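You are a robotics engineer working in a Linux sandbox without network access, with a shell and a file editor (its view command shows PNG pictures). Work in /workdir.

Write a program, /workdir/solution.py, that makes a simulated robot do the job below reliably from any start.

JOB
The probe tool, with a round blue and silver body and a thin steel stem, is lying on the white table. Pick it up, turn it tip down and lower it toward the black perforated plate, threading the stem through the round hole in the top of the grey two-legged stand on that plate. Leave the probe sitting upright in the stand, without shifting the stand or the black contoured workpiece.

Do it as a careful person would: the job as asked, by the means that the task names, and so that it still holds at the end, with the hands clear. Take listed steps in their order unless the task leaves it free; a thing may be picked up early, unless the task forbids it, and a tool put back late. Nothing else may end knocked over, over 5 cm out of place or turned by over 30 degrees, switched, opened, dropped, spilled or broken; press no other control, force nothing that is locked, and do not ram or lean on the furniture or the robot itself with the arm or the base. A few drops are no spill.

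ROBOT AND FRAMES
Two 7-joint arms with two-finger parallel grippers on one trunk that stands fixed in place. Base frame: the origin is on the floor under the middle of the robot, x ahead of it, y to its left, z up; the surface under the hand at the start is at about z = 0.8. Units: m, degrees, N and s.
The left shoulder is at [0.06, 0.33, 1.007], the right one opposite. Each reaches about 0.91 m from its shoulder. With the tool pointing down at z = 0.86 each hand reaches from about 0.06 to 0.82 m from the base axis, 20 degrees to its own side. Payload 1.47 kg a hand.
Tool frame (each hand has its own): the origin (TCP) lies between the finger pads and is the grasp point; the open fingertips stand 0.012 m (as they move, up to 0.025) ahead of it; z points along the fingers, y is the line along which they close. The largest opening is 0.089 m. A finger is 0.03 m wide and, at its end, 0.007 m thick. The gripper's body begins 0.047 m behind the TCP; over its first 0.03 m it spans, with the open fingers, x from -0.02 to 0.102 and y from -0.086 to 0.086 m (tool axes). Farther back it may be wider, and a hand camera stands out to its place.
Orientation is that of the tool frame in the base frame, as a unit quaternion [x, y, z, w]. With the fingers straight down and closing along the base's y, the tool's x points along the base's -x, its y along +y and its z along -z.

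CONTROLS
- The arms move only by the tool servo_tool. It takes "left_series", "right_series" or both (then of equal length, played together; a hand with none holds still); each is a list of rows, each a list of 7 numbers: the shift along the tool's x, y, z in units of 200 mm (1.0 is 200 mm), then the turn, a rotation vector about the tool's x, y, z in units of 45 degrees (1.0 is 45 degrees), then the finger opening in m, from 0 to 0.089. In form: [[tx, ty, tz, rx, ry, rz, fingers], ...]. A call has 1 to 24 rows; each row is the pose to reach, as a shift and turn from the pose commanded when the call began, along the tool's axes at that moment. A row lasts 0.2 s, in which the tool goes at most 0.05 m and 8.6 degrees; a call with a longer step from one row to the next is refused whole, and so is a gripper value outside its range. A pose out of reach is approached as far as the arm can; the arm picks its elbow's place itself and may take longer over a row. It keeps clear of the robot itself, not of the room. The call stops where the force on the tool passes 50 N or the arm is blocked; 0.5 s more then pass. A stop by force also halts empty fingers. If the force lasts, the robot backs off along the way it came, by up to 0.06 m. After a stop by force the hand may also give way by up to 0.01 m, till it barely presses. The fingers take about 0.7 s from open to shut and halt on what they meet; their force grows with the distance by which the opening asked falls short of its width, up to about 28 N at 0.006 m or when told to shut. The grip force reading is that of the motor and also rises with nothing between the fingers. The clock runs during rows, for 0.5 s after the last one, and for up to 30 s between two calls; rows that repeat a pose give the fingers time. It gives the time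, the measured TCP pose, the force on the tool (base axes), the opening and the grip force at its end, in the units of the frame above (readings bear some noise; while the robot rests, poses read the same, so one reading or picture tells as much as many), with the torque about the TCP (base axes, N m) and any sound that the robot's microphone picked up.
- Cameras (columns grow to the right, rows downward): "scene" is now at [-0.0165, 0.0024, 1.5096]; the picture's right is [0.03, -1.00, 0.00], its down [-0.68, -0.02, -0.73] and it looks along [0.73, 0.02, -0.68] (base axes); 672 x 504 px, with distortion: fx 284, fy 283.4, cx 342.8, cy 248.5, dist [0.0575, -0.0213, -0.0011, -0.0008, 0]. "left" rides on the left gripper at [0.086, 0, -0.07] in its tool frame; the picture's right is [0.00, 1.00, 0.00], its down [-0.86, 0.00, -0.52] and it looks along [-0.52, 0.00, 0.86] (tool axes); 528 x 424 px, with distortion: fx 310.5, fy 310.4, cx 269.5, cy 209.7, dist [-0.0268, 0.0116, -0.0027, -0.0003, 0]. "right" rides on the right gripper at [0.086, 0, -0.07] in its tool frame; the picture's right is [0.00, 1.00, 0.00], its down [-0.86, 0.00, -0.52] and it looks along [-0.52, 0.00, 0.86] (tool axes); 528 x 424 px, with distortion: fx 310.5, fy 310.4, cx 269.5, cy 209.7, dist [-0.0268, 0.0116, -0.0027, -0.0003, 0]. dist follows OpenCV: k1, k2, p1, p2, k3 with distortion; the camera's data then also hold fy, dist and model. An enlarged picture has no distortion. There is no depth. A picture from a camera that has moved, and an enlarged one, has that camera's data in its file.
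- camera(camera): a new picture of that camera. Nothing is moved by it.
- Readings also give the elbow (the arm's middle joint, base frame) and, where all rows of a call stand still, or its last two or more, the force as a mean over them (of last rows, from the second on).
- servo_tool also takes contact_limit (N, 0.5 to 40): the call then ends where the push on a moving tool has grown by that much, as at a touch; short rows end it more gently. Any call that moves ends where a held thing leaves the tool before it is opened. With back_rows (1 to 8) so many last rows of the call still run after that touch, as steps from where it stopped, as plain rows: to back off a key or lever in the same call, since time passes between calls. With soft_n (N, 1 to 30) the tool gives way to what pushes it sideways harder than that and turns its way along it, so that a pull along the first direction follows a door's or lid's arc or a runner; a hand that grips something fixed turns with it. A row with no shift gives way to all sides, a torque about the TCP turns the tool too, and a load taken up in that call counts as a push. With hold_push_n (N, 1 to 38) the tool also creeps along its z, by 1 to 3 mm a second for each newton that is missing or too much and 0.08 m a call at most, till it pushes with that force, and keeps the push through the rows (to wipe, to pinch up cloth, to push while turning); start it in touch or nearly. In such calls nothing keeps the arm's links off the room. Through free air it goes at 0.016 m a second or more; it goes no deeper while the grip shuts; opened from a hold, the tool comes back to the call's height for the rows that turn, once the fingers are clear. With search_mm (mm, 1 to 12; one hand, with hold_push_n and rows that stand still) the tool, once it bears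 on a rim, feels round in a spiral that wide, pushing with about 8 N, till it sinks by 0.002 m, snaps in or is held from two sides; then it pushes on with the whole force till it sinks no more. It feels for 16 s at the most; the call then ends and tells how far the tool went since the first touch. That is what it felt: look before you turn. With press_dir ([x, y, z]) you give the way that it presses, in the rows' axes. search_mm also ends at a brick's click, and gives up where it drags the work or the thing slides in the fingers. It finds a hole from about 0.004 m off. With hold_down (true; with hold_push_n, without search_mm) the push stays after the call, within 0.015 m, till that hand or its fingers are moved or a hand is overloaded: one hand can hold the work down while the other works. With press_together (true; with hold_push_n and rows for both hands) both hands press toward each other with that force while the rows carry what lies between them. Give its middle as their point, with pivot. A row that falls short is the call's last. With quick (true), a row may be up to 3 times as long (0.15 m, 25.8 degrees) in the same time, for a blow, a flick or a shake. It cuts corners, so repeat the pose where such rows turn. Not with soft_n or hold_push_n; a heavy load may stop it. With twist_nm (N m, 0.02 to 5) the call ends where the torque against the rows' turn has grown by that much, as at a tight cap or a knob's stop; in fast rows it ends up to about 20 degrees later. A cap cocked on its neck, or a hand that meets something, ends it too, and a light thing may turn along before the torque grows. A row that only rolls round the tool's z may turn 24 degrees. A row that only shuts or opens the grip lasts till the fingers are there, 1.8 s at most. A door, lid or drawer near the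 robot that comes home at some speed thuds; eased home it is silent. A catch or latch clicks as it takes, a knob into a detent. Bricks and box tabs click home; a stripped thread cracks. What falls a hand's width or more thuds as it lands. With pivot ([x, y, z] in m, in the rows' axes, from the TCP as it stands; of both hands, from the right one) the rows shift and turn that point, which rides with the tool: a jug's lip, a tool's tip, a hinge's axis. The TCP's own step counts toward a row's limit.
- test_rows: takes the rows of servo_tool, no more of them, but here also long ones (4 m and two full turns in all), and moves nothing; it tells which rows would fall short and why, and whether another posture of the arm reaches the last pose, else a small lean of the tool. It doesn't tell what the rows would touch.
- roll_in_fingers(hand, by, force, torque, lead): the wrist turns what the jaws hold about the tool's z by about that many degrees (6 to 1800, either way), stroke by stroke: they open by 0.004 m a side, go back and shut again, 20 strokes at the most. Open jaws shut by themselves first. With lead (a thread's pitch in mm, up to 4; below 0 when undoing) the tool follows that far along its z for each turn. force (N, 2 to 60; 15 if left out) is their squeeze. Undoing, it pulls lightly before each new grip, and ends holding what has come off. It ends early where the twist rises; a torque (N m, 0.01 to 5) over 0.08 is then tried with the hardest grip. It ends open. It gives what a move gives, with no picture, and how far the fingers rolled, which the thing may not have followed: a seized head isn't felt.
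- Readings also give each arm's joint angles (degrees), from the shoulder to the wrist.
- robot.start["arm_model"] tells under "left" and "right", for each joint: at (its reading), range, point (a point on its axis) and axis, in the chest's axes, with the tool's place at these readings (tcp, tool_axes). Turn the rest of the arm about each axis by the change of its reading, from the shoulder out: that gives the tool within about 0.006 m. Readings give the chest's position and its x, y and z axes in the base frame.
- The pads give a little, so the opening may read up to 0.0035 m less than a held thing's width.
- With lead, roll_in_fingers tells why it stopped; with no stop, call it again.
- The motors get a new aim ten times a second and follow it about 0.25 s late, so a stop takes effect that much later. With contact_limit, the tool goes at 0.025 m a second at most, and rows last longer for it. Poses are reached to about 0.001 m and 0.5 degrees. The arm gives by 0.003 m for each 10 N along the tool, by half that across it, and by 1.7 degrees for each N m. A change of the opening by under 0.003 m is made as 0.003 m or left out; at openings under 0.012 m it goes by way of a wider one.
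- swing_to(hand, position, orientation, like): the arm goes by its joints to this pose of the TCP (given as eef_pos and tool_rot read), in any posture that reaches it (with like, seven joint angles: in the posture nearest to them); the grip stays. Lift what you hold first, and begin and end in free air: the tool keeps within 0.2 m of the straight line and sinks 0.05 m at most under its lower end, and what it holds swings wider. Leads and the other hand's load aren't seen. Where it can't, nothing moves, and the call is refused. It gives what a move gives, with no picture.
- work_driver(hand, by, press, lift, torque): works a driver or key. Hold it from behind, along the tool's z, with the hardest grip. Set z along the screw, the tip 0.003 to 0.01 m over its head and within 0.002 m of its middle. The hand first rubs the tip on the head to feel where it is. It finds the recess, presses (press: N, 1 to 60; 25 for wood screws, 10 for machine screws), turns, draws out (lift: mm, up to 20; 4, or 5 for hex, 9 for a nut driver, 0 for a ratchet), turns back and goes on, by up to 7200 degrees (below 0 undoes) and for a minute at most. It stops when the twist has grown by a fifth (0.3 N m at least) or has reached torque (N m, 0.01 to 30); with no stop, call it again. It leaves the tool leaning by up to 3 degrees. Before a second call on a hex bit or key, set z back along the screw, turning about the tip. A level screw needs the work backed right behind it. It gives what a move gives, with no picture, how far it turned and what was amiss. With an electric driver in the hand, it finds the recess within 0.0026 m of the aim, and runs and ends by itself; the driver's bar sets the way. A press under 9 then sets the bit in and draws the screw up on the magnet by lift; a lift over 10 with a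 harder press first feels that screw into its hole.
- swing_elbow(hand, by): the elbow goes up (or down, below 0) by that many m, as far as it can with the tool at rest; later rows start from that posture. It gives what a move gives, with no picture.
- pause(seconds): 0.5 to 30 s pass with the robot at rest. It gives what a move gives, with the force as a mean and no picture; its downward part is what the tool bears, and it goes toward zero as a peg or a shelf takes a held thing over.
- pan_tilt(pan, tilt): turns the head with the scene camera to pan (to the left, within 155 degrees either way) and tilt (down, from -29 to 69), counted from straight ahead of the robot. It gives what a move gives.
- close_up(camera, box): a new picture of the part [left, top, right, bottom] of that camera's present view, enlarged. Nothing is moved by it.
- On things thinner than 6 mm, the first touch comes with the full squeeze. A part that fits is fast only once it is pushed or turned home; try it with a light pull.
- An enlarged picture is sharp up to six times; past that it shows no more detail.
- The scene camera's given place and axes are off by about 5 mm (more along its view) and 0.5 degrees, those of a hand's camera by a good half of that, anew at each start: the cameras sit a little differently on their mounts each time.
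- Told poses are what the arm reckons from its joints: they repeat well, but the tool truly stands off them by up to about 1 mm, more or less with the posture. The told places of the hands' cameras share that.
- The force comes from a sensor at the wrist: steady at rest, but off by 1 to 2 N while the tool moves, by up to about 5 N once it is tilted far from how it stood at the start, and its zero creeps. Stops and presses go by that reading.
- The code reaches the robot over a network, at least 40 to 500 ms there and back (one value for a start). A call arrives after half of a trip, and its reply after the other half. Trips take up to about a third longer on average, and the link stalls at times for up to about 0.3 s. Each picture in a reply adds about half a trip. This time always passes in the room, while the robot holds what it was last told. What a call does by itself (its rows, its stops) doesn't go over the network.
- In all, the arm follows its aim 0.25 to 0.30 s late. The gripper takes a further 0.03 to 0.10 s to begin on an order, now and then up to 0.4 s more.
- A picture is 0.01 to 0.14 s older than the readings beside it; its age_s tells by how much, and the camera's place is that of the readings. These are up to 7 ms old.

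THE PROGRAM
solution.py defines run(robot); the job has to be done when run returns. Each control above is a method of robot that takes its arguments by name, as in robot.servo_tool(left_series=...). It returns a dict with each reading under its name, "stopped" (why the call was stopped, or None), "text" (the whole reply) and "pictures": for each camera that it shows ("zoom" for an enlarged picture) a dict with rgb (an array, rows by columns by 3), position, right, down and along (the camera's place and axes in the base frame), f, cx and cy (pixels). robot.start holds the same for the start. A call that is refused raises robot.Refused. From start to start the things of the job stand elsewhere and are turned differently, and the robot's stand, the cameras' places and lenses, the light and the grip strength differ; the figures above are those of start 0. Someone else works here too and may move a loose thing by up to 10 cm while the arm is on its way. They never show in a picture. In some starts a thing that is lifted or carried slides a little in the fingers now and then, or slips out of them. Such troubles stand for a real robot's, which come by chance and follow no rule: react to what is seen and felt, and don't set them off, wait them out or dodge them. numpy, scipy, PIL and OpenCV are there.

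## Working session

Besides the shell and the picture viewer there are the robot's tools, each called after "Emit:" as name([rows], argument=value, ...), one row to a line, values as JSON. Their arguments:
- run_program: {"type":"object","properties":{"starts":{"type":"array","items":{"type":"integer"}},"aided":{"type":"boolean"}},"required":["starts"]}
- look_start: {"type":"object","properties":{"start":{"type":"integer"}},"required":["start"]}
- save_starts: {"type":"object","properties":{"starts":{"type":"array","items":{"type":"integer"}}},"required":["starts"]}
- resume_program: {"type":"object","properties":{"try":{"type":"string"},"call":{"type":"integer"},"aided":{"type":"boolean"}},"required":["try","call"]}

Start 0 reads:
time: 0.0
left_eef_pos: [0.3593, 0.1549, 1.2435]
left_tool_rot: [0.0, 1.0, 0.0, 0.0]
left_contact_force: [0.0, 0.0, 0.0]
left_moment: [0.0, 0.0, 0.0]
left_gripper_width: 0.0888
left_finger_force: 0.0
left_joint angles: [58.5, -16.7, -20.4, 85.8, -6.1, 109.8, -143.2]
left_elbow: [0.0561, 0.371, 1.3019]
right_eef_pos: [0.3622, -0.1483, 1.2022]
right_tool_rot: [-0.001, 1.0, 0.0, 0.0]
right_contact_force: [0.0, 0.0, 0.0]
right_moment: [0.0, 0.0, 0.0]
right_gripper_width: 0.0888
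right_finger_force: 0.0
right_joint angles: [65.0, -20.8, -24.3, 96.1, -8.6, 102.8, -139.9]
right_elbow: [0.0539, -0.393, 1.2981]
chest position: [-0.0, -0.0, 1.0069]
chest axes: [[1.0, -0.0002, 0.0], [0.0002, 1.0, 0.0], [0.0, 0.0, 1.0]]
head pan, tilt: [1.6, 42.9]
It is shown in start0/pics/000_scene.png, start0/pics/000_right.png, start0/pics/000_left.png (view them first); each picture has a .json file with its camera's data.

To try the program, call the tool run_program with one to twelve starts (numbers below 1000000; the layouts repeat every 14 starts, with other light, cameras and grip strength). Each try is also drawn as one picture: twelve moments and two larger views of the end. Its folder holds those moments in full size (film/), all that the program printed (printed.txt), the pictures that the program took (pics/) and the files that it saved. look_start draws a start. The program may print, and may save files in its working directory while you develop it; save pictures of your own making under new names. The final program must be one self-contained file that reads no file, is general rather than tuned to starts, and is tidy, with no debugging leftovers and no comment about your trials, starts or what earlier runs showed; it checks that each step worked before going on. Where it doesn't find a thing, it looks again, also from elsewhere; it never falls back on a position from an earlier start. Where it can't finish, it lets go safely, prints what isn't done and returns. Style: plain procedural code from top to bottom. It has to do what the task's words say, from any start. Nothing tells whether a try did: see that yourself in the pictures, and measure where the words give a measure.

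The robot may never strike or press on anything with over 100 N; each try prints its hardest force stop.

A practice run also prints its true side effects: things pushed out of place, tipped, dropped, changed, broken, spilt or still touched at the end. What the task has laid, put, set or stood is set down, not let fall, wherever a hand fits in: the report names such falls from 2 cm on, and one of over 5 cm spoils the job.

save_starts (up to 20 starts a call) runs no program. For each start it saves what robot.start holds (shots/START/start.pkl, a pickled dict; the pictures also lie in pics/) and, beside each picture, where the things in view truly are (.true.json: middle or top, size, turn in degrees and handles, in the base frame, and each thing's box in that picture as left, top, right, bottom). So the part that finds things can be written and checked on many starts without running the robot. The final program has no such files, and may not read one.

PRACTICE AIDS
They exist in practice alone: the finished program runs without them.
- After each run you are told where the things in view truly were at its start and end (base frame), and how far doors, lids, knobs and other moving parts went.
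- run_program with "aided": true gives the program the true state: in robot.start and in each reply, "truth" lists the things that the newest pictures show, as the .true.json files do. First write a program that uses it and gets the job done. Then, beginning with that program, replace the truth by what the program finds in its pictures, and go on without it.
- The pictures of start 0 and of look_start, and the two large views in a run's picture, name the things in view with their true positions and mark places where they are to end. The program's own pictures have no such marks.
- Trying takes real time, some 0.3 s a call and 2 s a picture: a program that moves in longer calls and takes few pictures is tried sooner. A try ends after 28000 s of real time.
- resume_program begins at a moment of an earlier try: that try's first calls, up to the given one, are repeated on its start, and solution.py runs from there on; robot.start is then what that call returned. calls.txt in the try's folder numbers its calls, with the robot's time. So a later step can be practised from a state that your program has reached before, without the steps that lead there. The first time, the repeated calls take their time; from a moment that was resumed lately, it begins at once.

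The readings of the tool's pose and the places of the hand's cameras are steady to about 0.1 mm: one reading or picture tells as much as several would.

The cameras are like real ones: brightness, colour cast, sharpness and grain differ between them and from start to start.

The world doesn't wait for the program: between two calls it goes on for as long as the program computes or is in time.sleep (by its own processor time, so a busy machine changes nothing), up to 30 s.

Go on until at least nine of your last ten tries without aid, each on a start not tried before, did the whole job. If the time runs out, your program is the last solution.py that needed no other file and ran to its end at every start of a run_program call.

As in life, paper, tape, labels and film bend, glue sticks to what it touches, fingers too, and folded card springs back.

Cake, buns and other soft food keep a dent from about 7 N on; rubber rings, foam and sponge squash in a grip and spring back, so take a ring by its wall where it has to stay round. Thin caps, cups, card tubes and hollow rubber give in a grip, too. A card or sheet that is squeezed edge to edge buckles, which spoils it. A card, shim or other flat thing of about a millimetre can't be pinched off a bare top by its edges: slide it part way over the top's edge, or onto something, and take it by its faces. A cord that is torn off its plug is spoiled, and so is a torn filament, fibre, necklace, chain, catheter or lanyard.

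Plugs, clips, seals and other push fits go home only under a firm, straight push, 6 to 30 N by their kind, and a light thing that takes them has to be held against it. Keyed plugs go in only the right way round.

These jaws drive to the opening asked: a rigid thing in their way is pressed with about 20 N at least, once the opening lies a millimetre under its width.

```bash
cd /workdir && ls -laR . | head -50 && cat start0/pics/*.json; nproc; python3 -c "import cv2, scipy, numpy; print(cv2.__version__, scipy.__version__, numpy.__version__)"; pip list 2>/dev/null | head -50
```

```text
.:
total 16
drwxr-xr-x  4 agent agent 4096 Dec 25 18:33 .
drwxr-xr-x 22 root  root  4096 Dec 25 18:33 ..
drwxr-xr-x  2 agent agent 4096 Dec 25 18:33 pics
drwxr-xr-x  3 agent agent 4096 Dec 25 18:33 start0

./pics:
total 8
drwxr-xr-x 2 agent agent 4096 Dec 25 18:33 .
drwxr-xr-x 4 agent agent 4096 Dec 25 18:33 ..

./start0:
total 12
drwxr-xr-x 3 agent agent 4096 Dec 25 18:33 .
drwxr-xr-x 4 agent agent 4096 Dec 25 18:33 ..
drwxr-xr-x 2 agent agent 4096 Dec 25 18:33 pics

./start0/pics:
total 980
drwxr-xr-x 2 agent agent   4096 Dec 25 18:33 .
drwxr-xr-x 3 agent agent   4096 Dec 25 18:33 ..
-rw-r--r-- 1 agent agent    275 Jan  1  1970 000_left.json
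-rw-r--r-- 1 agent agent 262750 Jan  1  1970 000_left.png
-rw-r--r-- 1 agent agent    275 Jan  1  1970 000_right.json
-rw-r--r-- 1 agent agent 280296 Jan  1  1970 000_right.png
-rw-r--r-- 1 agent agent    278 Jan  1  1970 000_scene.json
-rw-r--r-- 1 agent agent 431434 Jan  1  1970 000_scene.png
{"position": [0.2726, 0.155, 1.3136], "right": [-0.0004, 1.0, 0.0012], "down": [0.8554, -0.0003, 0.5179], "along": [0.5179, 0.0012, -0.8554], "f": 310.5, "cx": 269.5, "cy": 209.7, "fy": 310.4, "dist": [-0.0268, 0.0116, -0.0027, -0.0003, 0], "model": "radial", "age_s": 0.029}{"position": [0.2762, -0.148, 1.2731], "right": [-0.0014, 1.0, 0.0014], "down": [0.8553, 0.0005, 0.5181], "along": [0.5181, 0.0019, -0.8553], "f": 310.5, "cx": 269.5, "cy": 209.7, "fy": 310.4, "dist": [-0.0268, 0.0116, -0.0027, -0.0003, 0], "model": "radial", "age_s": 0.028}{"position": [-0.0165, 0.0024, 1.5096], "right": [0.028, -0.9996, 0.0], "down": [-0.6809, -0.0191, -0.7321], "along": [0.7318, 0.0205, -0.6812], "f": 284.0, "cx": 342.8, "cy": 248.5, "fy": 283.4, "dist": [0.0575, -0.0213, -0.0011, -0.0008, 0], "model": "radial", "age_s": 0.036}2
4.12.0 1.16.1 2.3.5
```

View /workdir/start0/pics/000_scene.png

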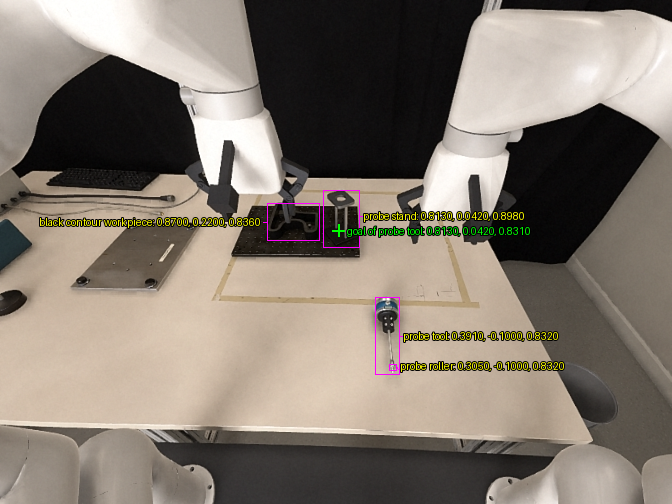

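View /workdir/start0/pics/000_right.png

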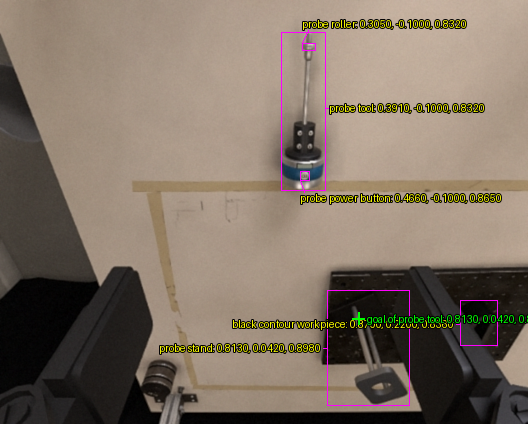

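View /workdir/start0/pics/000_left.png

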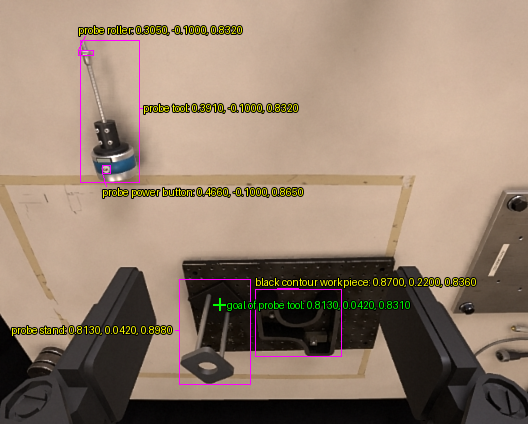

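Emit:
save_starts(starts=[0,1,2,3,4,5,6,7,8,9,10,11,12,13,14,15,16,17,18,19])

```text
shots/0: start.pkl, pics/000_scene.true.json, pics/000_right.true.json, pics/000_left.true.json
shots/1: start.pkl, pics/000_scene.true.json, pics/000_right.true.json, pics/000_left.true.json
shots/2: start.pkl, pics/000_scene.true.json, pics/000_right.true.json, pics/000_left.true.json
shots/3: start.pkl, pics/000_scene.true.json, pics/000_right.true.json, pics/000_left.true.json
shots/4: start.pkl, pics/000_scene.true.json, pics/000_right.true.json, pics/000_left.true.json
shots/5: start.pkl, pics/000_scene.true.json, pics/000_right.true.json, pics/000_left.true.json
shots/6: start.pkl, pics/000_scene.true.json, pics/000_right.true.json, pics/000_left.true.json
shots/7: start.pkl, pics/000_scene.true.json, pics/000_right.true.json, pics/000_left.true.json
shots/8: start.pkl, pics/000_scene.true.json, pics/000_right.true.json, pics/000_left.true.json
shots/9: start.pkl, pics/000_scene.true.json, pics/000_right.true.json, pics/000_left.true.json
shots/10: start.pkl, pics/000_scene.true.json, pics/000_right.true.json, pics/000_left.true.json
shots/11: start.pkl, pics/000_scene.true.json, pics/000_right.true.json, pics/000_left.true.json
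shots/12: start.pkl, pics/000_scene.true.json, pics/000_right.true.json, pics/000_left.true.json
shots/13: start.pkl, pics/000_scene.true.json, pics/000_right.true.json, pics/000_left.true.json
shots/14: start.pkl, pics/000_scene.true.json, pics/000_right.true.json, pics/000_left.true.json
shots/15: start.pkl, pics/000_scene.true.json, pics/000_right.true.json, pics/000_left.true.json
shots/16: start.pkl, pics/000_scene.true.json, pics/000_right.true.json, pics/000_left.true.json
shots/17: start.pkl, pics/000_scene.true.json, pics/000_right.true.json, pics/000_left.true.json
shots/18: start.pkl, pics/000_scene.true.json, pics/000_right.true.json, pics/000_left.true.json
shots/19: start.pkl, pics/000_scene.true.json, pics/000_right.true.json, pics/000_left.true.json
```

```bash
cd /workdir && ls shots/0 shots/0/pics; cat shots/0/pics/000_scene.true.json; echo; cat shots/0/pics/000_right.true.json; echo; python3 -c "
import pickle
s=pickle.load(open('shots/0/start.pkl','rb'))
for k,v in s.items():
    if k=='pictures':
        for c,p in v.items(): print(c,{a:(b if a!='rgb' else b.shape) for a,b in p.items()})
    else: print(k,':',v)
"
```

```text
shots/0:
pics
start.pkl

shots/0/pics:
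000_left.json
000_left.png
000_left.true.json
000_right.json
000_right.png
000_right.true.json
000_scene.json
000_scene.png
000_scene.true.json
{"time_s": 0.0, "things": [{"name": "probe tool", "centre": [0.391, -0.1, 0.832], "size": [0.063, 0.064, 0.203], "yaw": -90.0, "tilt": 90, "foot_top_z": [0.8, 0.864], "box": [375, 297, 399, 374]}, {"name": "probe stand", "centre": [0.813, 0.042, 0.898], "size": [0.1, 0.1, 0.164], "yaw": -148.0, "tilt": 0, "foot_top_z": [0.816, 0.98], "box": [323, 190, 359, 247]}, {"name": "black contour workpiece", "centre": [0.87, 0.22, 0.836], "size": [0.184, 0.191, 0.04], "yaw": -89.0, "tilt": 0, "foot_top_z": [0.816, 0.856], "box": [267, 203, 319, 240]}, {"name": "probe power button", "centre": [0.466, -0.1, 0.865], "handles": [[0.466, -0.1, 0.867]], "moves": "slides", "axis": [0.0, 0.0, -1.0], "now": -0.0, "shut_open": [0.0, 0.002]}, {"name": "probe roller", "centre": [0.305, -0.1, 0.832], "moves": "turns", "axis": [1.0, 0.0, 0.0], "pivot": [0.305, -0.1, 0.832], "now": -0.0, "shut_open": [0.0, 360.0], "box": [389, 364, 396, 370]}]}
{"time_s": 0.0, "things": [{"name": "probe tool", "centre": [0.391, -0.1, 0.832], "size": [0.063, 0.064, 0.203], "yaw": -90.0, "tilt": 90, "foot_top_z": [0.8, 0.864], "box": [281, 32, 325, 190]}, {"name": "probe stand", "centre": [0.813, 0.042, 0.898], "size": [0.1, 0.1, 0.164], "yaw": -148.0, "tilt": 0, "foot_top_z": [0.816, 0.98], "box": [327, 290, 409, 405]}, {"name": "black contour workpiece", "centre": [0.87, 0.22, 0.836], "size": [0.184, 0.191, 0.04], "yaw": -89.0, "tilt": 0, "foot_top_z": [0.816, 0.856], "box": [460, 300, 497, 345]}, {"name": "probe power button", "centre": [0.466, -0.1, 0.865], "handles": [[0.466, -0.1, 0.867]], "moves": "slides", "axis": [0.0, 0.0, -1.0], "now": -0.0, "shut_open": [0.0, 0.002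], "box": [300, 171, 309, 180]}, {"name": "probe roller", "centre": [0.305, -0.1, 0.832], "moves": "turns", "axis": [1.0, 0.0, 0.0], "pivot": [0.305, -0.1, 0.832], "now": -0.0, "shut_open": [0.0, 360.0], "box": [302, 43, 315, 50]}]}
stopped : None
text : time: 0.0
left_eef_pos: [0.3593, 0.1549, 1.2435]
left_tool_rot: [0.0, 1.0, 0.0, 0.0]
left_contact_force: [0.0, 0.0, 0.0]
left_moment: [0.0, 0.0, 0.0]
left_gripper_width: 0.0888
left_finger_force: 0.0
left_joint angles: [58.5, -16.7, -20.4, 85.8, -6.1, 109.8, -143.2]
left_elbow: [0.0561, 0.371, 1.3019]
right_eef_pos: [0.3622, -0.1483, 1.2022]
right_tool_rot: [-0.001, 1.0, 0.0, 0.0]
right_contact_force: [0.0, 0.0, 0.0]
right_moment: [0.0, 0.0, 0.0]
right_gripper_width: 0.0888
right_finger_force: 0.0
right_joint angles: [65.0, -20.8, -24.3, 96.1, -8.6, 102.8, -139.9]
right_elbow: [0.0539, -0.393, 1.2981]
chest position: [-0.0, -0.0, 1.0069]
chest axes: [[1.0, -0.0002, 0.0], [0.0002, 1.0, 0.0], [0.0, 0.0, 1.0]]
head pan, tilt: [1.6, 42.9]
time : 0.0
left_eef_pos : [0.3593, 0.1549, 1.2435]
left_tool_rot : [0.0, 1.0, 0.0, 0.0]
left_contact_force : [0.0, 0.0, 0.0]
left_moment : [0.0, 0.0, 0.0]
left_gripper_width : 0.0888
left_finger_force : 0.0
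left_joint angles : [58.5, -16.7, -20.4, 85.8, -6.1, 109.8, -143.2]
left_elbow : [0.0561, 0.371, 1.3019]
right_eef_pos : [0.3622, -0.1483, 1.2022]
right_tool_rot : [-0.001, 1.0, 0.0, 0.0]
right_contact_force : [0.0, 0.0, 0.0]
right_moment : [0.0, 0.0, 0.0]
right_gripper_width : 0.0888
right_finger_force : 0.0
right_joint angles : [65.0, -20.8, -24.3, 96.1, -8.6, 102.8, -139.9]
right_elbow : [0.0539, -0.393, 1.2981]
chest position : [-0.0, -0.0, 1.0069]
chest axes : [[1.0, -0.0002, 0.0], [0.0002, 1.0, 0.0], [0.0, 0.0, 1.0]]
head pan, tilt : [1.6, 42.9]
scene {'position': array([-0.0165,  0.0024,  1.5096]), 'right': array([ 0.028 , -0.9996,  0.    ]), 'down': array([-0.6809, -0.0191, -0.7321]), 'along': array([ 0.7318,  0.0205, -0.6812]), 'f': 284.0, 'cx': 342.8, 'cy': 248.5, 'fy': 283.4, 'dist': array([ 0.0575, -0.0213, -0.0011, -0.0008,  0.    ]), 'model': 'radial', 'age_s': 0.036, 'rgb': (504, 672, 3)}
right {'position': array([ 0.2762, -0.148 ,  1.2731]), 'right': array([-0.0014,  1.    ,  0.0014]), 'down': array([8.553e-01, 5.000e-04, 5.181e-01]), 'along': array([ 0.5181,  0.0019, -0.8553]), 'f': 310.5, 'cx': 269.5, 'cy': 209.7, 'fy': 310.4, 'dist': array([-0.0268,  0.0116, -0.0027, -0.0003,  0.    ]), 'model': 'radial', 'age_s': 0.028, 'rgb': (424, 528, 3)}
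left {'position': array([0.2726, 0.155 , 1.3136]), 'right': array([-4.0e-04,  1.0e+00,  1.2e-03]), 'down': array([ 8.554e-01, -3.000e-04,  5.179e-01]), 'along': array([ 0.5179,  0.0012, -0.8554]), 'f': 310.5, 'cx': 269.5, 'cy': 209.7, 'fy': 310.4, 'dist': array([-0.0268,  0.0116, -0.0027, -0.0003,  0.    ]), 'model': 'radial', 'age_s': 0.029, 'rgb': (424, 528, 3)}
arm_model : {'left': {'at': [58.49, -16.7, -20.43, 85.8, -6.14, 109.79, -143.24], 'range': [[-175.0, 175.0], [-116.0, 118.0], [-175.0, 175.0], [-3.0, 181.0], [-175.0, 175.0], [-95.0, 178.0], [-175.0, 175.0]], 'point': [[0.06, 0.33, 0.0], [0.06, 0.33, 0.0], [0.016, 0.4018, 0.2806], [0.0562, 0.3712, 0.2948], [0.2984, 0.2005, 0.4833], [0.2984, 0.2005, 0.4833], [0.3593, 0.1551, 0.3863]], 'axis': [[0.0, 0.0, -1.0], [0.8525, 0.5227, 0.0], [0.1502, -0.245, -0.9578], [0.6241, 0.7749, -0.1003], [-0.7537, 0.5632, -0.3387], [0.5985, 0.8011, 0.0003], [-0.0003, -0.0002, 1.0]], 'slides': [False, False, False, False, False, False, False], 'tcp': [0.3594, 0.1551, 0.2365], 'tool_axes': [[-1.0, 0.0, -0.0003], [0.0, 1.0, 0.0002], [0.0003, 0.0002, -1.0]]}, 'right': {'at': [64.95, -20.8, -24.27, 96.09, -8.6, 102.83, -139.9], 'range': [[-175.0, 175.0], [-116.0, 118.0], [-175.0, 175.0], [-3.0, 181.0], [-175.0, 175.0], [-95.0, 178.0], [-175.0, 175.0]], 'point': [[0.06, -0.33, 0.0], [0.06, -0.33, 0.0], [0.0159, -0.4243, 0.2739], [0.0544, -0.3929, 0.2909], [0.304, -0.1974, 0.4419], [0.304, -0.1974, 0.4419], [0.3621, -0.1483, 0.345]], 'axis': [[0.0, 0.0, 1.0], [-0.9059, 0.4234, 0.0], [-0.1504, -0.3218, 0.9348], [-0.6632, 0.734, 0.146], [0.745, 0.6288, 0.2228], [-0.6451, 0.7641, 0.0002], [0.0004, 0.0006, -1.0]], 'slides': [False, False, False, False, False, False, False], 'tcp': [0.3622, -0.1482, 0.1952], 'tool_axes': [[-1.0, -0.0011, -0.0004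], [-0.0011, 1.0, 0.0006], [0.0004, 0.0006, -1.0]]}}
```

```bash
cd /workdir && python3 -c "
import cv2, numpy as np
ims=[cv2.imread(f'shots/{i}/pics/000_scene.png') for i in range(16)]
print([i.shape for i in ims])
for k in range(0,16,4):
    m=np.vstack([np.hstack(ims[k:k+2]),np.hstack(ims[k+2:k+4])])
    cv2.imwrite(f'pics/m{k}.png',m)
"
```

```text
[(504, 672, 3), (504, 672, 3), (504, 672, 3), (504, 672, 3), (504, 672, 3), (504, 672, 3), (504, 672, 3), (504, 672, 3), (504, 672, 3), (504, 672, 3), (504, 672, 3), (504, 672, 3), (504, 672, 3), (504, 672, 3), (504, 672, 3), (504, 672, 3)]
```

View /workdir/pics/m0.png

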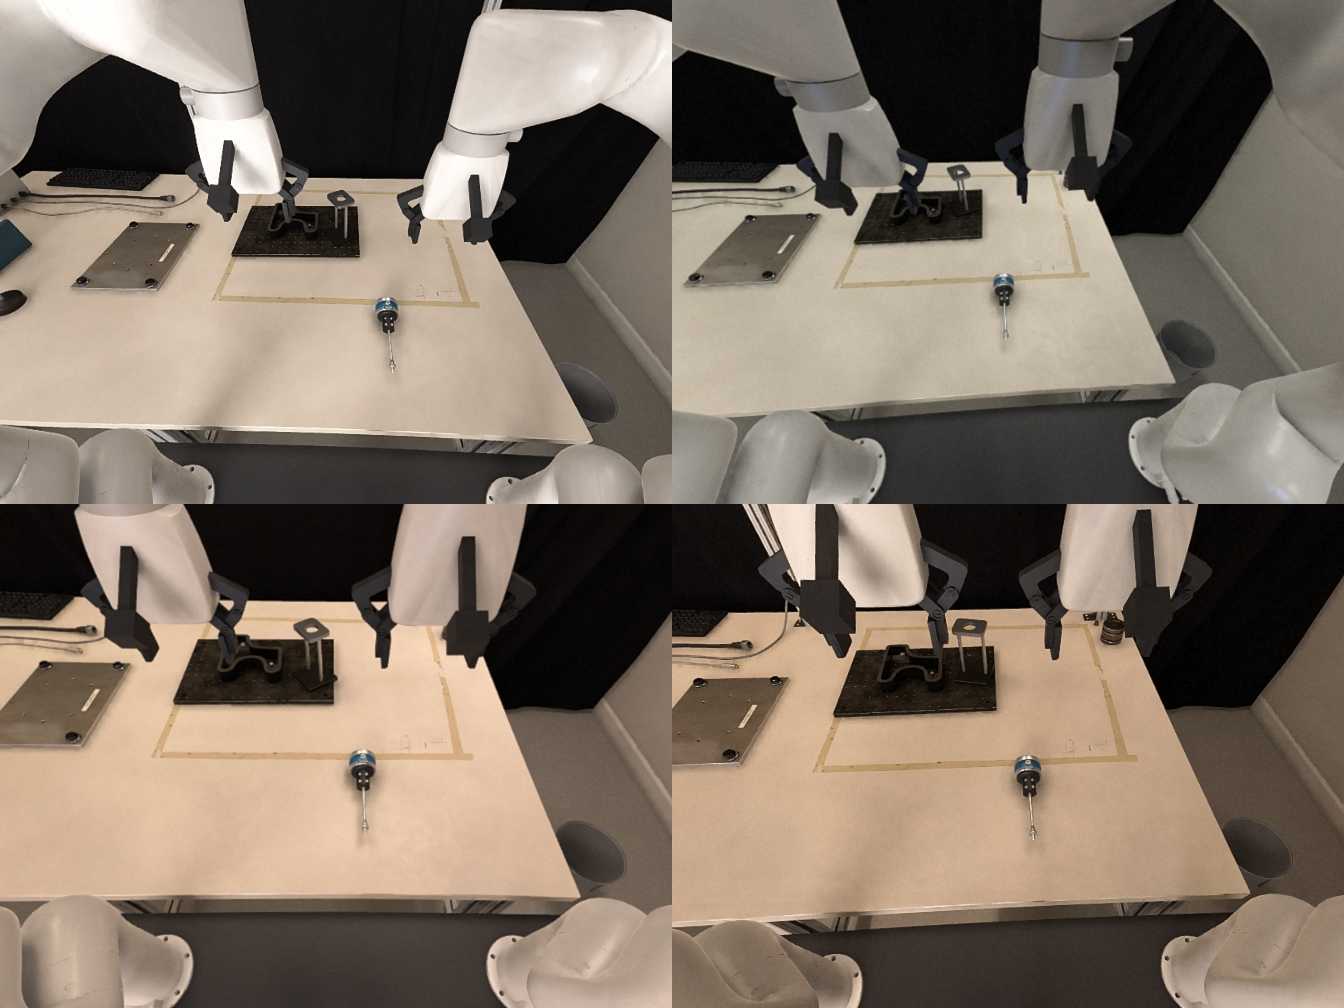

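View /workdir/pics/m4.png

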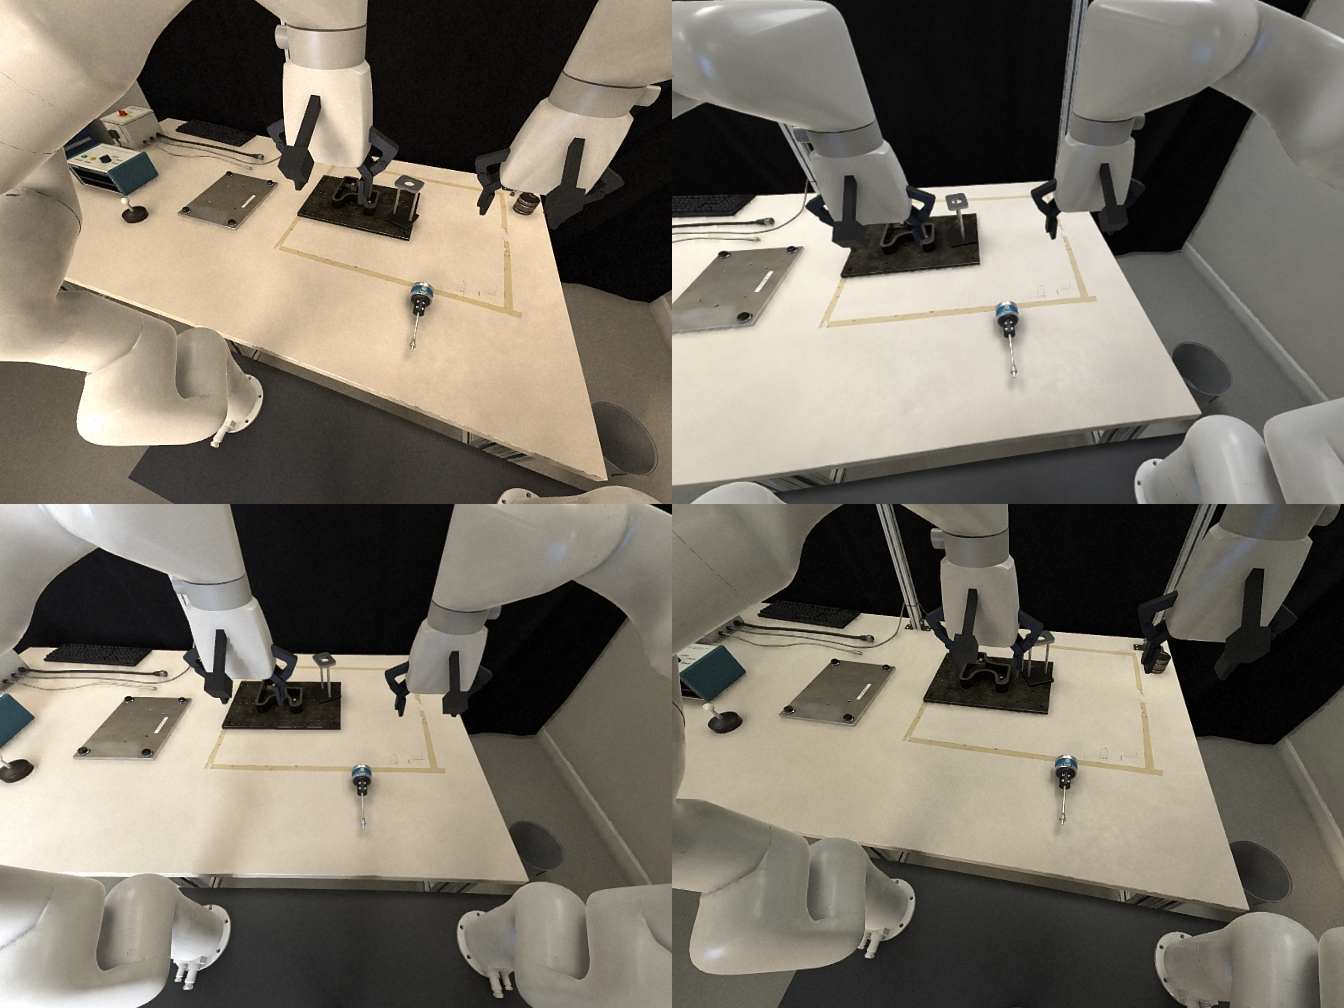

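```bash
cd /workdir && python3 -c "
import json,pickle
for i in range(20):
    s=pickle.load(open(f'shots/{i}/start.pkl','rb'))
    th={}
    for c in ['scene','left','right']:
        for t in json.load(open(f'shots/{i}/pics/000_{c}.true.json'))['things']: th.setdefault(t['name'],t)
    print(i,s['left_eef_pos'],s['right_eef_pos'],s['head pan, tilt'],s['chest position'], s['scene']['position'])
    for n,t in th.items(): print('    ',n,t['centre'],t.get('yaw'),t.get('tilt'),t.get('size'),t.get('foot_top_z'),t.get('axis'))
"
```

```text
Traceback (most recent call last):
  File "<string>", line 8, in <module>
    print(i,s['left_eef_pos'],s['right_eef_pos'],s['head pan, tilt'],s['chest position'], s['scene']['position'])
                                                                                          ~^^^^^^^^^
KeyError: 'scene'
```

```bash
cd /workdir && python3 -c "
import json,pickle
for i in range(20):
    s=pickle.load(open(f'shots/{i}/start.pkl','rb'))
    th={}
    for c in ['scene','left','right']:
        for t in json.load(open(f'shots/{i}/pics/000_{c}.true.json'))['things']: th.setdefault(t['name'],t)
    print(i,s['left_eef_pos'],s['right_eef_pos'],s['head pan, tilt'],s['chest position'], s['pictures']['scene']['position'], s['pictures']['scene']['f'], s['pictures']['right']['f'], s['pictures']['right']['rgb'].shape)
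    for n,t in th.items():
        if 'button' in n or 'roller' in n: continue
        print('    ',n,t['centre'],t.get('yaw'),t.get('tilt'),t.get('size'),t.get('foot_top_z'),t.get('axis'))
"
```

```text
0 [0.3593, 0.1549, 1.2435] [0.3622, -0.1483, 1.2022] [1.6, 42.9] [-0.0, -0.0, 1.0069] [-0.0165  0.0024  1.5096] 284.0 310.5 (424, 528, 3)
     probe tool [0.391, -0.1, 0.832] -90.0 90 [0.063, 0.064, 0.203] [0.8, 0.864] None
     probe stand [0.813, 0.042, 0.898] -148.0 0 [0.1, 0.1, 0.164] [0.816, 0.98] None
     black contour workpiece [0.87, 0.22, 0.836] -89.0 0 [0.184, 0.191, 0.04] [0.816, 0.856] None
1 [0.3441, 0.1866, 1.2371] [0.3092, -0.0831, 1.2773] [-3.7, 46.4] [0.0001, 0.0001, 1.007] [-0.0195 -0.0053  1.5045] 270.4 310.5 (424, 528, 3)
     probe tool [0.392, 0.0, 0.832] -90.0 90 [0.063, 0.064, 0.203] [0.8, 0.864] None
     probe stand [0.878, 0.148, 0.898] 24.0 0 [0.1, 0.1, 0.164] [0.816, 0.98] None
     black contour workpiece [0.87, 0.32, 0.836] -89.0 0 [0.184, 0.191, 0.04] [0.816, 0.856] None
2 [0.3445, 0.186, 1.238] [0.305, -0.0971, 1.2626] [0.2, 51.0] [-0.0, 0.0, 1.0071] [-2.370e-02  3.000e-04  1.498e+00] 347.9 310.5 (424, 528, 3)
     probe tool [0.391, -0.05, 0.832] -90.0 90 [0.063, 0.064, 0.203] [0.8, 0.864] None
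     probe stand [0.804, 0.081, 0.898] 36.0 0 [0.1, 0.1, 0.164] [0.816, 0.98] None
     black contour workpiece [0.87, 0.27, 0.836] -89.0 0 [0.184, 0.191, 0.04] [0.816, 0.856] None
3 [0.3, 0.1128, 1.2938] [0.3027, -0.1055, 1.2829] [-2.8, 50.3] [-0.0, 0.0001, 1.007] [-0.0231 -0.0039  1.499 ] 348.1 310.5 (424, 528, 3)
     probe tool [0.391, -0.05, 0.832] -90.0 90 [0.063, 0.064, 0.203] [0.8, 0.864] None
     probe stand [0.852, 0.086, 0.898] 78.0 0 [0.1, 0.1, 0.164] [0.816, 0.98] None
     black contour workpiece [0.87, 0.27, 0.836] -89.0 0 [0.184, 0.191, 0.04] [0.816, 0.856] None
4 [0.2825, 0.1508, 1.2788] [0.3726, -0.1212, 1.2375] [19.0, 46.8] [-0.0001, -0.0, 1.007] [-0.0242  0.0267  1.5038] 266.8 310.5 (424, 528, 3)
     probe tool [0.391, -0.05, 0.832] -90.0 90 [0.063, 0.064, 0.203] [0.8, 0.864] None
     probe stand [0.805, 0.072, 0.898] -108.0 0 [0.1, 0.1, 0.164] [0.816, 0.98] None
     black contour workpiece [0.87, 0.27, 0.836] -89.0 0 [0.184, 0.191, 0.04] [0.816, 0.856] None
5 [0.3641, 0.1451, 1.2129] [0.353, -0.168, 1.2175] [-7.4, 42.1] [-0.0001, -0.0001, 1.0069] [-0.0165 -0.011   1.5109] 284.9 310.5 (424, 528, 3)
     probe tool [0.392, -0.05, 0.832] -90.0 90 [0.063, 0.064, 0.203] [0.8, 0.864] None
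     probe stand [0.847, 0.084, 0.898] 12.0 0 [0.1, 0.1, 0.164] [0.816, 0.98] None
     black contour workpiece [0.87, 0.27, 0.836] -89.0 0 [0.184, 0.191, 0.04] [0.816, 0.856] None
6 [0.3548, 0.1654, 1.2232] [0.3628, -0.1472, 1.1943] [1.3, 48.8] [-0.0, -0.0001, 1.007] [-0.0216  0.0018  1.501 ] 261.8 310.5 (424, 528, 3)
     probe tool [0.391, -0.05, 0.832] -90.0 90 [0.063, 0.064, 0.203] [0.8, 0.864] None
     probe stand [0.908, 0.09, 0.898] -151.0 0 [0.1, 0.1, 0.164] [0.816, 0.98] None
     black contour workpiece [0.87, 0.27, 0.836] -89.0 0 [0.184, 0.191, 0.04] [0.816, 0.856] None
7 [0.3699, 0.1287, 1.2184] [0.357, -0.1594, 1.258] [9.6, 51.4] [0.0, 0.0002, 1.007] [-0.0252  0.013   1.4975] 282.2 310.5 (424, 528, 3)
     probe tool [0.392, -0.05, 0.832] -90.0 90 [0.063, 0.064, 0.203] [0.8, 0.864] None
     probe stand [0.892, 0.083, 0.898] -62.0 0 [0.1, 0.1, 0.164] [0.816, 0.98] None
     black contour workpiece [0.87, 0.27, 0.836] -89.0 0 [0.184, 0.191, 0.04] [0.816, 0.856] None
8 [0.3457, 0.1853, 1.2714] [0.3004, -0.111, 1.2716] [14.5, 46.6] [0.0001, -0.0001, 1.0071] [-0.0221  0.0207  1.5042] 321.2 310.5 (424, 528, 3)
     probe tool [0.392, 0.0, 0.832] -90.0 90 [0.063, 0.064, 0.203] [0.8, 0.864] None
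     probe stand [0.883, 0.134, 0.898] 28.0 0 [0.1, 0.1, 0.164] [0.816, 0.98] None
     black contour workpiece [0.87, 0.32, 0.836] -89.0 0 [0.184, 0.191, 0.04] [0.816, 0.856] None
9 [0.2851, 0.1457, 1.2987] [0.2941, -0.1264, 1.287] [-14.9, 47.0] [-0.0, 0.0, 1.007] [-0.0227 -0.0211  1.5035] 265.1 310.5 (424, 528, 3)
     probe tool [0.391, -0.05, 0.832] -90.0 90 [0.063, 0.064, 0.203] [0.8, 0.864] None
     probe stand [0.846, 0.074, 0.898] 158.0 0 [0.1, 0.1, 0.164] [0.816, 0.98] None
     black contour workpiece [0.87, 0.27, 0.836] -89.0 0 [0.184, 0.191, 0.04] [0.816, 0.856] None
10 [0.3423, 0.1895, 1.2516] [0.35, -0.1755, 1.2167] [-4.6, 47.4] [0.0001, 0.0, 1.0071] [-0.0206 -0.0065  1.503 ] 326.9 310.5 (424, 528, 3)
     probe tool [0.391, -0.05, 0.832] -90.0 90 [0.063, 0.064, 0.203] [0.8, 0.864] None
     probe stand [0.882, 0.09, 0.898] -42.0 0 [0.1, 0.1, 0.164] [0.816, 0.98] None
     black contour workpiece [0.87, 0.27, 0.836] -89.0 0 [0.184, 0.191, 0.04] [0.816, 0.856] None
11 [0.344, 0.1869, 1.2366] [0.3104, -0.0789, 1.265] [20.0, 50.8] [-0.0003, -0.0001, 1.0068] [-0.0282  0.0268  1.4983] 261.8 310.5 (424, 528, 3)
     probe tool [0.392, 0.0, 0.832] -90.0 90 [0.063, 0.064, 0.203] [0.8, 0.864] None
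     probe stand [0.816, 0.138, 0.898] -134.0 0 [0.1, 0.1, 0.164] [0.816, 0.98] None
     black contour workpiece [0.87, 0.32, 0.836] -89.0 0 [0.184, 0.191, 0.04] [0.816, 0.856] None
12 [0.3503, 0.1751, 1.1935] [0.3518, -0.1726, 1.1927] [-11.3, 45.5] [0.0001, -0.0001, 1.007] [-0.0203 -0.0163  1.5058] 259.9 310.5 (424, 528, 3)
     probe tool [0.391, -0.05, 0.832] -90.0 90 [0.063, 0.064, 0.203] [0.8, 0.864] None
     probe stand [0.912, 0.083, 0.898] -174.0 0 [0.1, 0.1, 0.164] [0.816, 0.98] None
     black contour workpiece [0.87, 0.27, 0.836] -89.0 0 [0.184, 0.191, 0.04] [0.816, 0.856] None
13 [0.3471, 0.1809, 1.2659] [0.3502, -0.176, 1.206] [24.4, 45.4] [0.0002, -0.0001, 1.0071] [-0.0259  0.0346  1.506 ] 266.4 310.5 (424, 528, 3)
     probe tool [0.391, -0.05, 0.832] -90.0 90 [0.063, 0.064, 0.203] [0.8, 0.864] None
     probe stand [0.904, 0.091, 0.898] -167.0 0 [0.1, 0.1, 0.164] [0.816, 0.98] None
     black contour workpiece [0.87, 0.27, 0.836] -89.0 0 [0.184, 0.191, 0.04] [0.816, 0.856] None
14 [0.3608, 0.152, 1.1919] [0.3533, -0.1682, 1.2688] [-7.8, 45.6] [-0.0001, 0.0001, 1.007] [-0.0194 -0.0113  1.5057] 274.8 310.5 (424, 528, 3)
     probe tool [0.391, -0.1, 0.832] -90.0 90 [0.063, 0.064, 0.203] [0.8, 0.864] None
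     probe stand [0.813, 0.042, 0.898] -148.0 0 [0.1, 0.1, 0.164] [0.816, 0.98] None
     black contour workpiece [0.87, 0.22, 0.836] -89.0 0 [0.184, 0.191, 0.04] [0.816, 0.856] None
15 [0.3564, 0.1623, 1.22] [0.3632, -0.1443, 1.2027] [-0.7, 44.3] [0.0001, 0.0001, 1.007] [-1.7600e-02 -1.0000e-03  1.5075e+00] 277.1 310.5 (424, 528, 3)
     probe tool [0.392, 0.0, 0.832] -90.0 90 [0.063, 0.064, 0.203] [0.8, 0.864] None
     probe stand [0.878, 0.148, 0.898] 24.0 0 [0.1, 0.1, 0.164] [0.816, 0.98] None
     black contour workpiece [0.87, 0.32, 0.836] -89.0 0 [0.184, 0.191, 0.04] [0.816, 0.856] None
16 [0.369, 0.1315, 1.2061] [0.3041, -0.1015, 1.2843] [-16.0, 48.5] [-0.0, 0.0001, 1.007] [-0.0244 -0.0223  1.5015] 259.6 310.5 (424, 528, 3)
     probe tool [0.391, -0.05, 0.832] -90.0 90 [0.063, 0.064, 0.203] [0.8, 0.864] None
     probe stand [0.804, 0.081, 0.898] 36.0 0 [0.1, 0.1, 0.164] [0.816, 0.98] None
     black contour workpiece [0.87, 0.27, 0.836] -89.0 0 [0.184, 0.191, 0.04] [0.816, 0.856] None
17 [0.3439, 0.1875, 1.2686] [0.3033, -0.1044, 1.262] [22.1, 52.2] [-0.0, 0.0, 1.0069] [-0.0306  0.0289  1.4964] 275.1 310.5 (424, 528, 3)
     probe tool [0.391, -0.05, 0.832] -90.0 90 [0.063, 0.064, 0.203] [0.8, 0.864] None
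     probe stand [0.852, 0.086, 0.898] 78.0 0 [0.1, 0.1, 0.164] [0.816, 0.98] None
     black contour workpiece [0.87, 0.27, 0.836] -89.0 0 [0.184, 0.191, 0.04] [0.816, 0.856] None
18 [0.3575, 0.1599, 1.2552] [0.3624, -0.149, 1.214] [-1.1, 48.6] [-0.0001, 0.0001, 1.0069] [-2.1500e-02 -1.5000e-03  1.5013e+00] 342.2 310.5 (424, 528, 3)
     probe tool [0.391, -0.05, 0.832] -90.0 90 [0.063, 0.064, 0.203] [0.8, 0.864] None
     probe stand [0.805, 0.072, 0.898] -108.0 0 [0.1, 0.1, 0.164] [0.816, 0.98] None
     black contour workpiece [0.87, 0.27, 0.836] -89.0 0 [0.184, 0.191, 0.04] [0.816, 0.856] None
19 [0.3563, 0.1616, 1.2288] [0.3022, -0.1071, 1.2562] [18.0, 49.8] [-0.0, -0.0, 1.007] [-0.0265  0.0246  1.4996] 279.6 310.5 (424, 528, 3)
     probe tool [0.391, -0.05, 0.832] -90.0 90 [0.063, 0.064, 0.203] [0.8, 0.864] None
     probe stand [0.847, 0.084, 0.898] 12.0 0 [0.1, 0.1, 0.164] [0.816, 0.98] None
     black contour workpiece [0.87, 0.27, 0.836] -89.0 0 [0.184, 0.191, 0.04] [0.816, 0.856] None
```

```bash
cd /workdir && mkdir -p dev && cat > solution.py << 'EOF'
import pickle
import numpy as np
def run(robot):
    print([k for k in robot.start.keys()])
    print(robot.start.get('truth'))
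    r = robot.close_up(camera="scene", box=[310,175,390,255])
    print(r['text']); print({k:(v if k!='rgb' else v.shape) for k,v in r['pictures']['zoom'].items()})
    r = robot.close_up(camera="right", box=[230,25,380,200])
    print({k:(v if k!='rgb' else v.shape) for k,v in r['pictures']['zoom'].items()})
    r = robot.close_up(camera="left", box=[150,265,290,395])
    r = robot.close_up(camera="left", box=[70,110,160,190])
    r = robot.close_up(camera="left", box=[55,30,125,90])
    print(r['time'])
    r = robot.servo_tool(left_series=[[0,0,0.1,0,0,0,0.089]])
    print(r['text']); print(r.keys(), r['pictures'].keys())
    r = robot.test_rows(left_series=[[-2.5,0,0.1,0,0,0,0.089]])
    print(r)
EOF
```

```text
(no output)
```

Emit:
run_program(starts=[0], aided=true)

```text
start 0: the program crashed; ended at 2 s after 5 calls; force stops 0; side effects: none; picture: runs/002_start0/film.png
truly, at the start (base frame, m): probe tool middle [0.391, -0.1, 0.832], turned -90.0 degrees; probe stand middle [0.813, 0.042, 0.898], turned -148.0 degrees; black contour workpiece middle [0.87, 0.22, 0.836], turned -89.0 degrees; probe power button middle [0.466, -0.1, 0.865], slid to -0.0 (shut 0.0, open 0.002); probe roller middle [0.305, -0.1, 0.832], turned to -0.0 degrees (shut 0.0, open 360.0)
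truly, at the end (base frame, m): probe tool middle [0.391, -0.1, 0.832], turned -90.0 degrees; probe stand middle [0.813, 0.042, 0.898], turned -148.0 degrees; black contour workpiece middle [0.87, 0.22, 0.836], turned -89.0 degrees; probe power button middle [0.466, -0.1, 0.865], slid to -0.0 (shut 0.0, open 0.002); probe roller middle [0.305, -0.1, 0.832], turned to -0.0 degrees (shut 0.0, open 360.0)
truly, parts that move: probe power button slides from 0 (shut) to 2 (open) mm: -0 at the start, -0 to -0 on the way, -0 at the end; probe roller turns from 0 (shut) to 360 (open) degrees: -0 at the start, -0 to -0 on the way, -0 at the end
['stopped', 'text', 'time', 'left_eef_pos', 'left_tool_rot', 'left_contact_force', 'left_moment', 'left_gripper_width', 'left_finger_force', 'left_joint angles', 'left_elbow', 'right_eef_pos', 'right_tool_rot', 'right_contact_force', 'right_moment', 'right_gripper_width', 'right_finger_force', 'right_joint angles', 'right_elbow', 'chest position', 'chest axes', 'head pan, tilt', 'truth', 'pictures', 'arm_model']
[{'name': 'probe tool', 'centre': [0.391, -0.1, 0.832], 'size': [0.063, 0.064, 0.203], 'yaw': -90.0, 'tilt': 90, 'foot_top_z': [0.8, 0.864]}, {'name': 'probe stand', 'centre': [0.813, 0.042, 0.898], 'size': [0.1, 0.1, 0.164], 'yaw': -148.0, 'tilt': 0, 'foot_top_z': [0.816, 0.98]}, {'name': 'black contour workpiece', 'centre': [0.87, 0.22, 0.836], 'size': [0.184, 0.191, 0.04], 'yaw': -89.0, 'tilt': 0, 'foot_top_z': [0.816, 0.856]}, {'name': 'probe power button', 'centre': [0.466, -0.1, 0.865], 'handles': [[0.466, -0.1, 0.867]], 'moves': 'slides', 'axis': [0.0, 0.0, -1.0], 'now': -0.0, 'shut_open': [0.0, 0.002]}, {'name': 'probe roller', 'centre': [0.305, -0.1, 0.832], 'moves': 'turns', 'axis': [1.0, 0.0, 0.0], 'pivot': [0.305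, -0.1, 0.832], 'now': -0.0, 'shut_open': [0.0, 360.0]}]
6.34 times; it has an f, cx and cy of its own
{'position': array([-0.0165,  0.0024,  1.5096]), 'right': array([ 0.0283, -0.9996,  0.    ]), 'down': array([-0.6809, -0.0193, -0.7321]), 'along': array([ 0.7318,  0.0207, -0.6812]), 'f': 1799.5, 'cx': 290.5, 'cy': 464.4, 'age_s': 0.029, 'rgb': (506, 672, 3)}
{'position': array([ 0.2762, -0.148 ,  1.2731]), 'right': array([-0.0016,  1.    ,  0.0016]), 'down': array([8.553e-01, 6.000e-04, 5.181e-01]), 'along': array([ 0.5181,  0.0021, -0.8553]), 'f': 749.5, 'cx': 177.4, 'cy': 448.1, 'age_s': 0.054, 'rgb': (425, 528, 3)}
Traceback (most recent call last):
  File "solution.py", line 13, in run
    print(r['time'])
          ~^^^^^^^^
KeyError: 'time'
```

```bash
cd /workdir && ls -R runs/002_start0 | head -50; cat runs/002_start0/calls.txt; cat runs/002_start0/pics/*.json
```

```text
runs/002_start0:
calls.txt
film
film.png
pics
printed.txt
solution.py

runs/002_start0/film:
00_0s.png
01_0s.png
02_0s.png
03_0s.png
04_0s.png
05_0s.png
06_2s.png
07_2s.png
08_2s.png
09_2s.png
10_2s.png
11_2s.png

runs/002_start0/pics:
000_left.json
000_left.png
000_right.json
000_right.png
000_scene.json
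000_scene.png
001_zoom.json
001_zoom.png
002_zoom.json
002_zoom.png
003_zoom.json
003_zoom.png
004_zoom.json
004_zoom.png
005_zoom.json
005_zoom.png
1 0.2 s close_up
2 0.6 s close_up
3 1.0 s close_up
4 1.4 s close_up
5 1.8 s close_up
{"position": [0.2726, 0.155, 1.3136], "right": [-0.0004, 1.0, 0.0012], "down": [0.8554, -0.0003, 0.5179], "along": [0.5179, 0.0012, -0.8554], "f": 310.5, "cx": 269.5, "cy": 209.7, "fy": 310.4, "dist": [-0.0268, 0.0116, -0.0027, -0.0003, 0], "model": "radial", "age_s": 0.029}{"position": [0.2762, -0.148, 1.2731], "right": [-0.0014, 1.0, 0.0014], "down": [0.8553, 0.0005, 0.5181], "along": [0.5181, 0.0019, -0.8553], "f": 310.5, "cx": 269.5, "cy": 209.7, "fy": 310.4, "dist": [-0.0268, 0.0116, -0.0027, -0.0003, 0], "model": "radial", "age_s": 0.028}{"position": [-0.0165, 0.0024, 1.5096], "right": [0.028, -0.9996, 0.0], "down": [-0.6809, -0.0191, -0.7321], "along": [0.7318, 0.0205, -0.6812], "f": 284.0, "cx": 342.8, "cy": 248.5, "fy": 283.4, "dist": [0.0575, -0.0213, -0.0011, -0.0008, 0], "model": "radial", "age_s": 0.036}{"position": [-0.0165, 0.0024, 1.5096], "right": [0.0283, -0.9996, 0.0], "down": [-0.6809, -0.0193, -0.7321], "along": [0.7318, 0.0207, -0.6812], "f": 1799.5, "cx": 290.5, "cy": 464.4, "age_s": 0.029}{"position": [0.2762, -0.148, 1.2731], "right": [-0.0016, 1.0, 0.0016], "down": [0.8553, 0.0006, 0.5181], "along": [0.5181, 0.0021, -0.8553], "f": 749.5, "cx": 177.4, "cy": 448.1, "age_s": 0.054}{"position": [0.2726, 0.1551, 1.3136], "right": [-0.0006, 1.0, 0.0012], "down": [0.8554, -0.0001, 0.5179], "along": [0.5179, 0.0012, -0.8554], "f": 992.6, "cx": 424.2, "cy": -177.3, "age_s": 0.031}{"position": [0.2726, 0.1551, 1.3136], "right": [-0.0006, 1.0, 0.0012], "down": [0.8554, -0.0001, 0.5179], "along": [0.5179, 0.0013, -0.8554], "f":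 1637.1, "cx": 1083.8, "cy": 527.9, "age_s": 0.04}{"position": [0.2726, 0.1551, 1.3136], "right": [-0.0006, 1.0, 0.0012], "down": [0.8554, -0.0001, 0.5179], "along": [0.5179, 0.0013, -0.8554], "f": 2167.1, "cx": 1527.4, "cy": 1263.2, "age_s": 0.04}
```

```bash
cd /workdir && python3 -c "
import cv2, numpy as np
ims=[cv2.imread(f'runs/002_start0/pics/00{i}_zoom.png') for i in range(1,6)]
H=506;W=672
def pad(i):
    o=np.zeros((H,W,3),np.uint8);o[:i.shape[0],:i.shape[1]]=i;return o
ims=[pad(i) for i in ims]
cv2.imwrite('pics/a.png',np.vstack([np.hstack([ims[0],ims[2]]),np.hstack([ims[3],ims[4]])]))
"
```

```text
(no output)
```

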